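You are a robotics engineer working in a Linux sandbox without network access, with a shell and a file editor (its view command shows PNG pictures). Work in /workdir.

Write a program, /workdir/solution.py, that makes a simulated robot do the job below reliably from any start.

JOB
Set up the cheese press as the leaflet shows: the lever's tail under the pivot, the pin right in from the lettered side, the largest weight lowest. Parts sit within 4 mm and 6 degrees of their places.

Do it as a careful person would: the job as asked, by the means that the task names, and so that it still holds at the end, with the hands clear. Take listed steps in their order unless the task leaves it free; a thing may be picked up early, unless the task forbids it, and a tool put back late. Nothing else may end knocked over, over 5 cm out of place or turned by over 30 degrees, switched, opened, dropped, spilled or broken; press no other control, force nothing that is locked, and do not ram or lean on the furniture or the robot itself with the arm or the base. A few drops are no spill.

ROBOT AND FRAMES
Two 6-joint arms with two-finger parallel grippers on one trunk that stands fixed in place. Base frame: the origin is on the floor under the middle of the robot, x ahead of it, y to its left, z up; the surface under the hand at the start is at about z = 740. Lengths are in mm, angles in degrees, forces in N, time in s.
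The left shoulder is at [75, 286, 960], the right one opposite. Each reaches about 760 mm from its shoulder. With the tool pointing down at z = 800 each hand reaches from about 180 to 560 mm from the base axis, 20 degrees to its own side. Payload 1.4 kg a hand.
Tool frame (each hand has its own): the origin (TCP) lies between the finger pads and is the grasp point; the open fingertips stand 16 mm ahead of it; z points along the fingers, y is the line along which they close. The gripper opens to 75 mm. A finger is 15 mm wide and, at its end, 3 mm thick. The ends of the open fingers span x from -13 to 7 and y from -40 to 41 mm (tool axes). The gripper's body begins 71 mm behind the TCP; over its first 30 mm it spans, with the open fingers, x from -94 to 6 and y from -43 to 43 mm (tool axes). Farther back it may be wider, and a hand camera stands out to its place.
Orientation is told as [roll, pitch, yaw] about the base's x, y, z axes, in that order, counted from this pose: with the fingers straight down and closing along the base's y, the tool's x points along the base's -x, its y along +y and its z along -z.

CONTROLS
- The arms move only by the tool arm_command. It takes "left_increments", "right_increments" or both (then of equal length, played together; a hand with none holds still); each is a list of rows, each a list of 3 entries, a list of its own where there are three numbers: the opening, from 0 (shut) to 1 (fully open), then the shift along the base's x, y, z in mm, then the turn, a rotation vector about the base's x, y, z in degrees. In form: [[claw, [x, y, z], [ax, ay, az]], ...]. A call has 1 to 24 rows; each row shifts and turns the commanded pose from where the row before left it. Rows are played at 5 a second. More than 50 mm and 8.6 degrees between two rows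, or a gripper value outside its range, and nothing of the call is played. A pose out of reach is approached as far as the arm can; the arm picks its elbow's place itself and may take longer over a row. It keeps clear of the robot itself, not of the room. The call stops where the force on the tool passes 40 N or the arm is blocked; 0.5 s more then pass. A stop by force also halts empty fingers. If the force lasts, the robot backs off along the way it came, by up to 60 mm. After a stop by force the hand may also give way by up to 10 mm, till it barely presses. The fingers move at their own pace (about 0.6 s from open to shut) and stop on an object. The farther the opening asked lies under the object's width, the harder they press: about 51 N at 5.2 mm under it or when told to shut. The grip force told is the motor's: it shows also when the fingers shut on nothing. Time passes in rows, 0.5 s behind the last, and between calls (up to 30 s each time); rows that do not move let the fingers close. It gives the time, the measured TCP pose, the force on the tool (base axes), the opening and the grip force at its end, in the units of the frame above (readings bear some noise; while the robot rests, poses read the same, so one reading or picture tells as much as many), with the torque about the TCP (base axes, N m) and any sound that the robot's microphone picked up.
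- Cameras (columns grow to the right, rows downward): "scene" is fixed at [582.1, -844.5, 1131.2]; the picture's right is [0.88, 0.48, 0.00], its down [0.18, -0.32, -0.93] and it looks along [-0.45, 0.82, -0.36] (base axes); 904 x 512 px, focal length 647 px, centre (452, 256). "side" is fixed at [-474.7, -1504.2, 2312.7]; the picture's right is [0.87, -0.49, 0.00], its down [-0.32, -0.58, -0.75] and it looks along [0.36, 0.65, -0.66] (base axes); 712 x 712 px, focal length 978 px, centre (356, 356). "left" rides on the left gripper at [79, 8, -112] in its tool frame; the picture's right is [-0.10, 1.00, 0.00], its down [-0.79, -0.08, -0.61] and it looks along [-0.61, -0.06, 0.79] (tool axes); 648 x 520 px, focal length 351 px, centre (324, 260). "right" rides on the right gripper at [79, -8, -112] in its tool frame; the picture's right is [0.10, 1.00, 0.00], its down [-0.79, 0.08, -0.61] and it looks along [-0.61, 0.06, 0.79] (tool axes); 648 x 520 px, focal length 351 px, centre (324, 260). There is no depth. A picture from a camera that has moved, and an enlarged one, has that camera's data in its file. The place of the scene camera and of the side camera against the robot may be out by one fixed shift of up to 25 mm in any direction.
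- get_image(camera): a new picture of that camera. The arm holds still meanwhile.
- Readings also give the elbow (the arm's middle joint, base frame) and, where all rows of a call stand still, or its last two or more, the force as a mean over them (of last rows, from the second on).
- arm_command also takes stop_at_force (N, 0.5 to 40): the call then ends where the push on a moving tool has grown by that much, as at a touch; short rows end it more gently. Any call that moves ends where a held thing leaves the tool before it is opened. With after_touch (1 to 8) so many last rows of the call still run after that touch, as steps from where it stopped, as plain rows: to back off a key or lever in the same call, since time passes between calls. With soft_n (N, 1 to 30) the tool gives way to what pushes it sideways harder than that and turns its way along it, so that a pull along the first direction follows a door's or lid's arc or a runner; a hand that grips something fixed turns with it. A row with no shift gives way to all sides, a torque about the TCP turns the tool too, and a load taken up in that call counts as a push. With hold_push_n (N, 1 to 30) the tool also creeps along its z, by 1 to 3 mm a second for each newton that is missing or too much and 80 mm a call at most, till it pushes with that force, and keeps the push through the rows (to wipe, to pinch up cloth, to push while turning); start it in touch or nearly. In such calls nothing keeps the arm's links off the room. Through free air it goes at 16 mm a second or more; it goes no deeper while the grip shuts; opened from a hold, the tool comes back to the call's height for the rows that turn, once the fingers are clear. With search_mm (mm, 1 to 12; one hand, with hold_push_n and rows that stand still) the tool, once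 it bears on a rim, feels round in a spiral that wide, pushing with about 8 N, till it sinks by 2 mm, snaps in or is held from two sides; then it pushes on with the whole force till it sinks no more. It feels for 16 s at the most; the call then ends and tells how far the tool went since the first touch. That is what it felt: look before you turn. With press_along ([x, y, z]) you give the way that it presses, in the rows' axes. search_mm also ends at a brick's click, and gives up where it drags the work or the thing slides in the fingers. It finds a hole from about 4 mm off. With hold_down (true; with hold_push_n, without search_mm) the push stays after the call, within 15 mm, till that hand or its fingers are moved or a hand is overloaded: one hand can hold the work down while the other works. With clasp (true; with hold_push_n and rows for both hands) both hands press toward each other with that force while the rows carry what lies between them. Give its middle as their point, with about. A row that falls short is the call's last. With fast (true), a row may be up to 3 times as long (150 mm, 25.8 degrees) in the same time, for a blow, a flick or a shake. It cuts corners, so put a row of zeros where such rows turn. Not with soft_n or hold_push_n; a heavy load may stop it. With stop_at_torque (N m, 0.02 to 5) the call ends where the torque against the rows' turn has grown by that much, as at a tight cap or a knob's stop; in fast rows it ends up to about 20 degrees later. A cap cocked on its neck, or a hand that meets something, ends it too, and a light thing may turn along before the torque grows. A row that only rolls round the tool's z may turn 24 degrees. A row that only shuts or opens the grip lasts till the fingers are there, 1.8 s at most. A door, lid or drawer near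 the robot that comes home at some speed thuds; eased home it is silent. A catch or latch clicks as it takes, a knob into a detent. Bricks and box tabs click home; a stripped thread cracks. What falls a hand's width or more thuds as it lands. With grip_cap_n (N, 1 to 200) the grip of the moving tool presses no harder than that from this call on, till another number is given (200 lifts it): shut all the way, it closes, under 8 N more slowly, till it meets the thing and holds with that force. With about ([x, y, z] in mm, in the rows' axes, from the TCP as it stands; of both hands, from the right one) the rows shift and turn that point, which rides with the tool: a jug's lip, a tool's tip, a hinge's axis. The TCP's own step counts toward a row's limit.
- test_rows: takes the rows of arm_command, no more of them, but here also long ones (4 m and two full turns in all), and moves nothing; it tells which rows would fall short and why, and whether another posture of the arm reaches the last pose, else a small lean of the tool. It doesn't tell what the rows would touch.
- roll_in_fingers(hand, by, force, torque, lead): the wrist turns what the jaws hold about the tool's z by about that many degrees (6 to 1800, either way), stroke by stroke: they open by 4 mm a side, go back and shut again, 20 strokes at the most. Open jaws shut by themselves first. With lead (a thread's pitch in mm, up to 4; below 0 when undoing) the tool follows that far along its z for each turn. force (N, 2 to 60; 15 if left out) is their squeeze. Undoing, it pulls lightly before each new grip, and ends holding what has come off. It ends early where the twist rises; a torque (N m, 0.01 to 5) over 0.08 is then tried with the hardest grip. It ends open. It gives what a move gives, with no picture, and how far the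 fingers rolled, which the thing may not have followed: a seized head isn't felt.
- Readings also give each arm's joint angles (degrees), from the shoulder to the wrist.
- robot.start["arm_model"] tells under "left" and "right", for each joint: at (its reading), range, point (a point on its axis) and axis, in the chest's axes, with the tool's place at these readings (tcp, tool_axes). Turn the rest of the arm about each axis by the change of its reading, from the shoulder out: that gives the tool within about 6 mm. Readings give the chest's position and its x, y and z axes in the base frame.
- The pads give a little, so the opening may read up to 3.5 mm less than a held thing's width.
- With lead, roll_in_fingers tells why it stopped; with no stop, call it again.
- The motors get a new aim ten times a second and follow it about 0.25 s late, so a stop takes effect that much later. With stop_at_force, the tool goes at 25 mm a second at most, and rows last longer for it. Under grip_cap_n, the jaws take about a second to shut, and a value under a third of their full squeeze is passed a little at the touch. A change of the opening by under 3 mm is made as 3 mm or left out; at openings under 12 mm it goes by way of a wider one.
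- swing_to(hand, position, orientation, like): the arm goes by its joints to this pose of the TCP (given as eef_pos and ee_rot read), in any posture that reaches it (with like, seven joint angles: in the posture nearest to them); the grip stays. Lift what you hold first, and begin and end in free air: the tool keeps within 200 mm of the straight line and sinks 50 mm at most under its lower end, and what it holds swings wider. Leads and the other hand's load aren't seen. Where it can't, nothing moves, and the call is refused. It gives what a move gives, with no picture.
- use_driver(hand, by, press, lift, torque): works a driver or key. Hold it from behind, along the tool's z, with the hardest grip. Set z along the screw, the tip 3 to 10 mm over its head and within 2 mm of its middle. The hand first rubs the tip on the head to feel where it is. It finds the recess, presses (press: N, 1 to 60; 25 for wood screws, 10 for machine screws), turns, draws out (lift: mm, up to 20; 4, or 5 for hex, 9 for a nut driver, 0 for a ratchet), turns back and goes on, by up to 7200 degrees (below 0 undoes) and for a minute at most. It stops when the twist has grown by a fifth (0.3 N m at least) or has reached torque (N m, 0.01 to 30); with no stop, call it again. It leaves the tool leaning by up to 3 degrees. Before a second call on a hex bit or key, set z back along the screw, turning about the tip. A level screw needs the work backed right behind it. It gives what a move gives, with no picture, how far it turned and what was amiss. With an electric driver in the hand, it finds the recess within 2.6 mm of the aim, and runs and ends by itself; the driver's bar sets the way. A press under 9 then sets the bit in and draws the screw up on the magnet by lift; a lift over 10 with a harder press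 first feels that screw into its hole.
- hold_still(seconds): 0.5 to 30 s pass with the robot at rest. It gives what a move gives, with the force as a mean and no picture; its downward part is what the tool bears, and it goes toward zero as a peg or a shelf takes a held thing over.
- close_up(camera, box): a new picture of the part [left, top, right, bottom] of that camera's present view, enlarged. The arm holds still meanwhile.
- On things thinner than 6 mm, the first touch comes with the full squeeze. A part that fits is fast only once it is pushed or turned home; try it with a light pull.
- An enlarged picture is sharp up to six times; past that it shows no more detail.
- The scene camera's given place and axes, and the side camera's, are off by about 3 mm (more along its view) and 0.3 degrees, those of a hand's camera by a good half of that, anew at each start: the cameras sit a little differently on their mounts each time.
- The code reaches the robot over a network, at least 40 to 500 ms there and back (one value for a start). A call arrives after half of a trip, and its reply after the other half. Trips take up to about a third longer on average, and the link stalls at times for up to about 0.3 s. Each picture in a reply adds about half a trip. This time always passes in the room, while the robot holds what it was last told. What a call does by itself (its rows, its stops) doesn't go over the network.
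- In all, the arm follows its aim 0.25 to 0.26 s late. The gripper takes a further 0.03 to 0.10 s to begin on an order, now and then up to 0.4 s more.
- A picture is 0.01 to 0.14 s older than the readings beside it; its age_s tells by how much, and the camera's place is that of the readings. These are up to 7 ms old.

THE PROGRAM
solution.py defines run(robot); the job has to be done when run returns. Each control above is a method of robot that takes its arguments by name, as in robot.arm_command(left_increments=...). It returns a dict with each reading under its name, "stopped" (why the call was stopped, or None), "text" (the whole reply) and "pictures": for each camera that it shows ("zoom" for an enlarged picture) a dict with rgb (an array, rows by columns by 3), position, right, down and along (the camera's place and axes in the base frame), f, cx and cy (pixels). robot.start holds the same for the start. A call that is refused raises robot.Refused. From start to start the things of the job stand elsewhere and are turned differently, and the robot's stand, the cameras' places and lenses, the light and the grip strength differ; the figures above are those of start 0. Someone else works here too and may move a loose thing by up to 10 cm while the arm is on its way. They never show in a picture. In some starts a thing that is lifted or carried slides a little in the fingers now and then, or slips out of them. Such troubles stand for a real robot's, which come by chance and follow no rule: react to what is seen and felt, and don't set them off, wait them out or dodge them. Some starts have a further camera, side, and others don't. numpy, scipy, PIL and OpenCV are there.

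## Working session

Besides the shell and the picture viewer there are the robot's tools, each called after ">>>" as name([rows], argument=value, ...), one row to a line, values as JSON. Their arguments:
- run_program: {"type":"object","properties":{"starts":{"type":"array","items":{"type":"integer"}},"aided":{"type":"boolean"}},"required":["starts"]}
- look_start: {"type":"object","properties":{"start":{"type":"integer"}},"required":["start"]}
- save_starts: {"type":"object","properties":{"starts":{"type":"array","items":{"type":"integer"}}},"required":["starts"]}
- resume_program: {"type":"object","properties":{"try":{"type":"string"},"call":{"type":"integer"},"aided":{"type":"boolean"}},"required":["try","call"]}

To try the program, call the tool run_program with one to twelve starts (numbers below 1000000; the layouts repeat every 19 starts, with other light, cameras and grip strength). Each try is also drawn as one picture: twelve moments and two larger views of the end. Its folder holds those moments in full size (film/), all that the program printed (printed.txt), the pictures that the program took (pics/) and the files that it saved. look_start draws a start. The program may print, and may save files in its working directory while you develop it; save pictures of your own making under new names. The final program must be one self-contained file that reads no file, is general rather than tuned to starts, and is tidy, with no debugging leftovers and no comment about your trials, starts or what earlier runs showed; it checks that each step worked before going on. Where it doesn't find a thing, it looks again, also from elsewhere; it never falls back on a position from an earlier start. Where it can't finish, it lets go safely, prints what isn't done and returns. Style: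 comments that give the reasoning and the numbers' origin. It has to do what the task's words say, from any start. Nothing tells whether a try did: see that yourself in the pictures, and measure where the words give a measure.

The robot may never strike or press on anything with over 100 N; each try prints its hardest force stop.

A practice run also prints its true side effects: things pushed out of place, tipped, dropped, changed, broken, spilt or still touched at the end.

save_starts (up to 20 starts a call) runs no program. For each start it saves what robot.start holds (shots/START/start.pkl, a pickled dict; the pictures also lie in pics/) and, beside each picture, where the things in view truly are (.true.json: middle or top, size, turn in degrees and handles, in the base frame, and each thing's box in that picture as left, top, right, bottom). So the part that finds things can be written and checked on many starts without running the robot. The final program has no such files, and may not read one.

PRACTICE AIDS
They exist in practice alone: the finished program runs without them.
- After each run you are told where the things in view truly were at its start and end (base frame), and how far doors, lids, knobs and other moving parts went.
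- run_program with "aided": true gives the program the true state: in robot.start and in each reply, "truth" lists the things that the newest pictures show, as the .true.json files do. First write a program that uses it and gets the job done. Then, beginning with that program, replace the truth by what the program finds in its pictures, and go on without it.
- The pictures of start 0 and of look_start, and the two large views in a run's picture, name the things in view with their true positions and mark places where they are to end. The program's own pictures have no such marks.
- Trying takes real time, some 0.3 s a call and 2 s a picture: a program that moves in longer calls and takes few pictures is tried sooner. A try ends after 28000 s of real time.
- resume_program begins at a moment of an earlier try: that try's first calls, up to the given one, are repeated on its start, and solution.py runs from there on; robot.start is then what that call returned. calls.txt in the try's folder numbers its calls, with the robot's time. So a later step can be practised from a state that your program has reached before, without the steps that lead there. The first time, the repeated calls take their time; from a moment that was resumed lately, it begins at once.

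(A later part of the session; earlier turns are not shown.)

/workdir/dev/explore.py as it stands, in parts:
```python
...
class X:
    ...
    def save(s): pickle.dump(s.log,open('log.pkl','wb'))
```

View /workdir/runs/042_start4033/film.png

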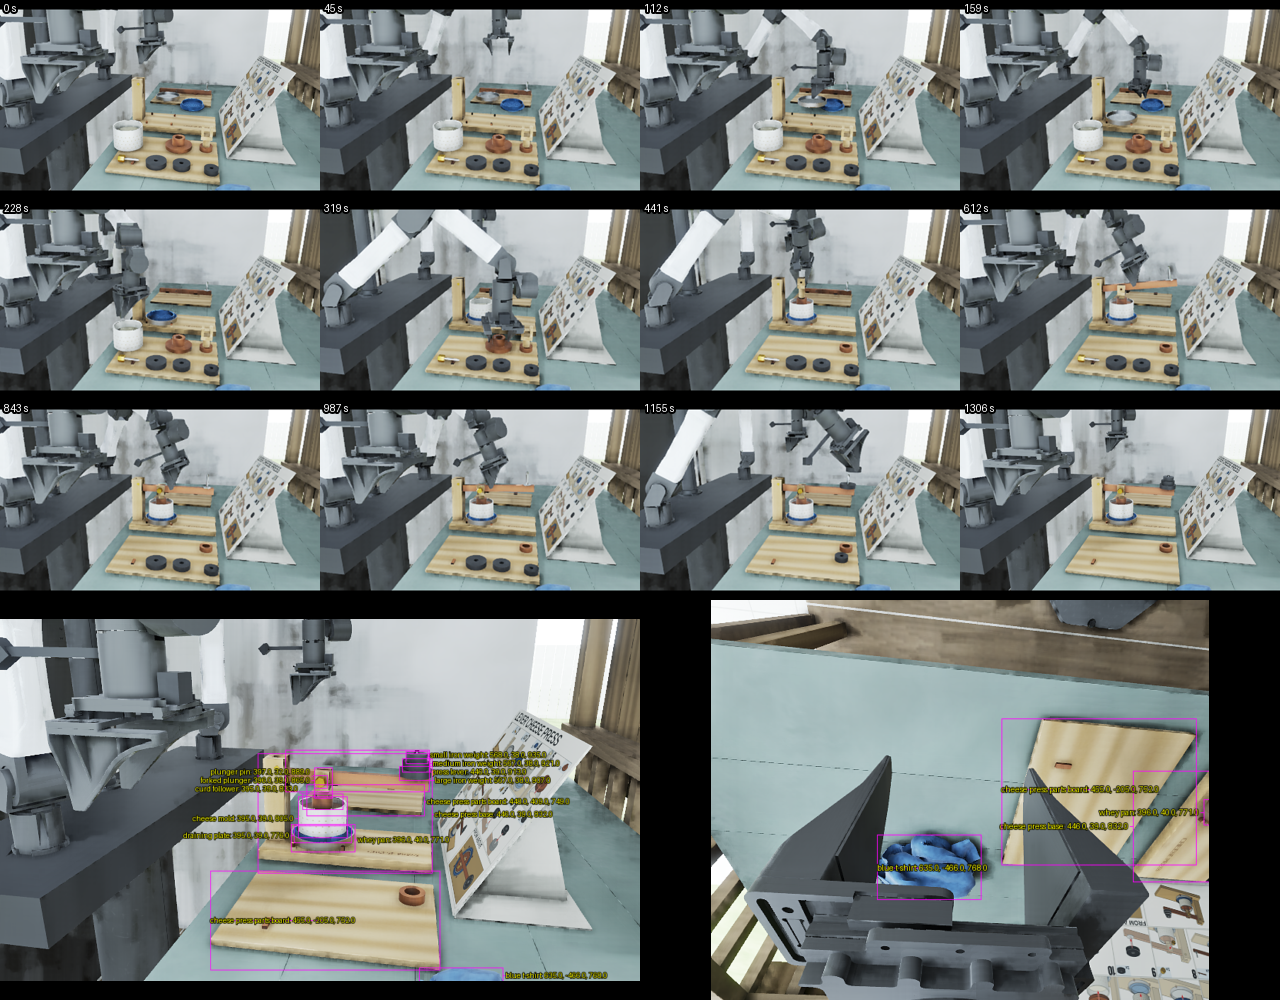

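```bash
cd /workdir; export TZ=UTC
for n in 034 035 036 037 038 039 040 041 042; do d=$(ls -d runs/${n}_* | head -1); m=none; for v in 14 15 16; do cmp -s $d/solution.py final_v$v.py && m=v$v; done; last=$(ls -t runs/${n}_*/printed.txt | head -1); echo "$n same_as=$m truth_refs=$(grep -c truth $d/solution.py) ended=$(date -u -r $last '+%H:%M') set_up=$(grep -l 'press is set up' runs/${n}_*/printed.txt | wc -l)/$(ls -d runs/${n}_* | wc -l)"; done
echo; grep -v "press is set up" runs/042_*/printed.txt | cut -c1-170
python3 - <<'E'
from PIL import Image
n=['494','497','500','505','509','518']
ims=[Image.open(f'runs/042_start4033/pics/{k}_zoom.png').convert('RGB').resize((520,420)) for k in n]
o=Image.new('RGB',(1560,840))
for i,im in enumerate(ims): o.paste(im,((i%3)*520,(i//3)*420))
o.save('/tmp/pin4033.png')
E
```

```text
034 same_as=v14 truth_refs=0 ended=02:20 set_up=12/12
035 same_as=v14 truth_refs=0 ended=03:22 set_up=11/12
036 same_as=none truth_refs=8 ended=03:47 set_up=0/8
037 same_as=none truth_refs=8 ended=04:21 set_up=0/3
038 same_as=none truth_refs=8 ended=06:07 set_up=11/12
039 same_as=none truth_refs=8 ended=07:41 set_up=12/12
040 same_as=v15 truth_refs=0 ended=12:27 set_up=12/12
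041 same_as=none truth_refs=8 ended=14:18 set_up=12/12
042 same_as=v16 truth_refs=0 ended=15:57 set_up=12/12

runs/042_start4021/printed.txt:plate: the left arm stopped short (stopped in row 9 (left hand): the held thing left the tool; the commanded pose is now the measured one)
runs/042_start4021/printed.txt:follower: the right arm stopped short (stopped in row 6 (right hand): the held thing left the tool; the commanded pose is now the measured 
runs/042_start4022/printed.txt:lever: the lever has slid in the fingers
runs/042_start4023/printed.txt:lever: the lever has slid in the fingers
runs/042_start4024/printed.txt:lever: the lever does not go in
runs/042_start4027/printed.txt:medium weight: the fingers missed the medium weight
runs/042_start4027/printed.txt:medium weight: the medium weight is not where it was left
runs/042_start4027/printed.txt:medium weight: the right arm stopped short (stopped in row 4 (right hand): the held thing left the tool; the commanded pose is now the meas
runs/042_start4033/printed.txt:small weight: the small weight is not where it was
runs/042_start4034/printed.txt:lever: the left arm stopped short (stopped in row 15 (left hand): the held thing left the tool; the commanded pose is now the measured one)
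runs/042_start4034/printed.txt:lever: the lever has slid in the fingers
```

View /tmp/pin4033.png

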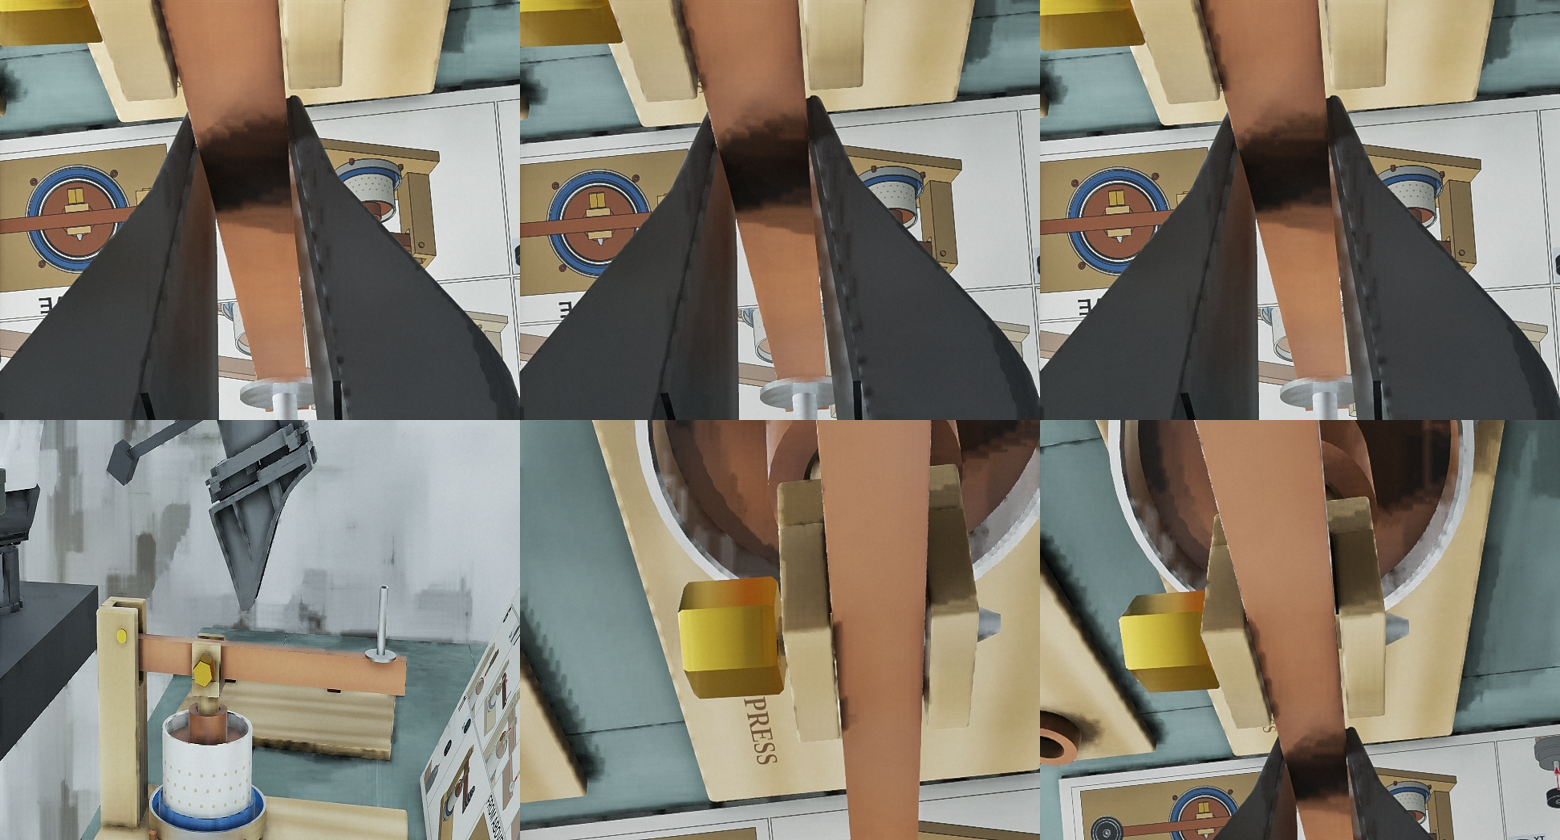

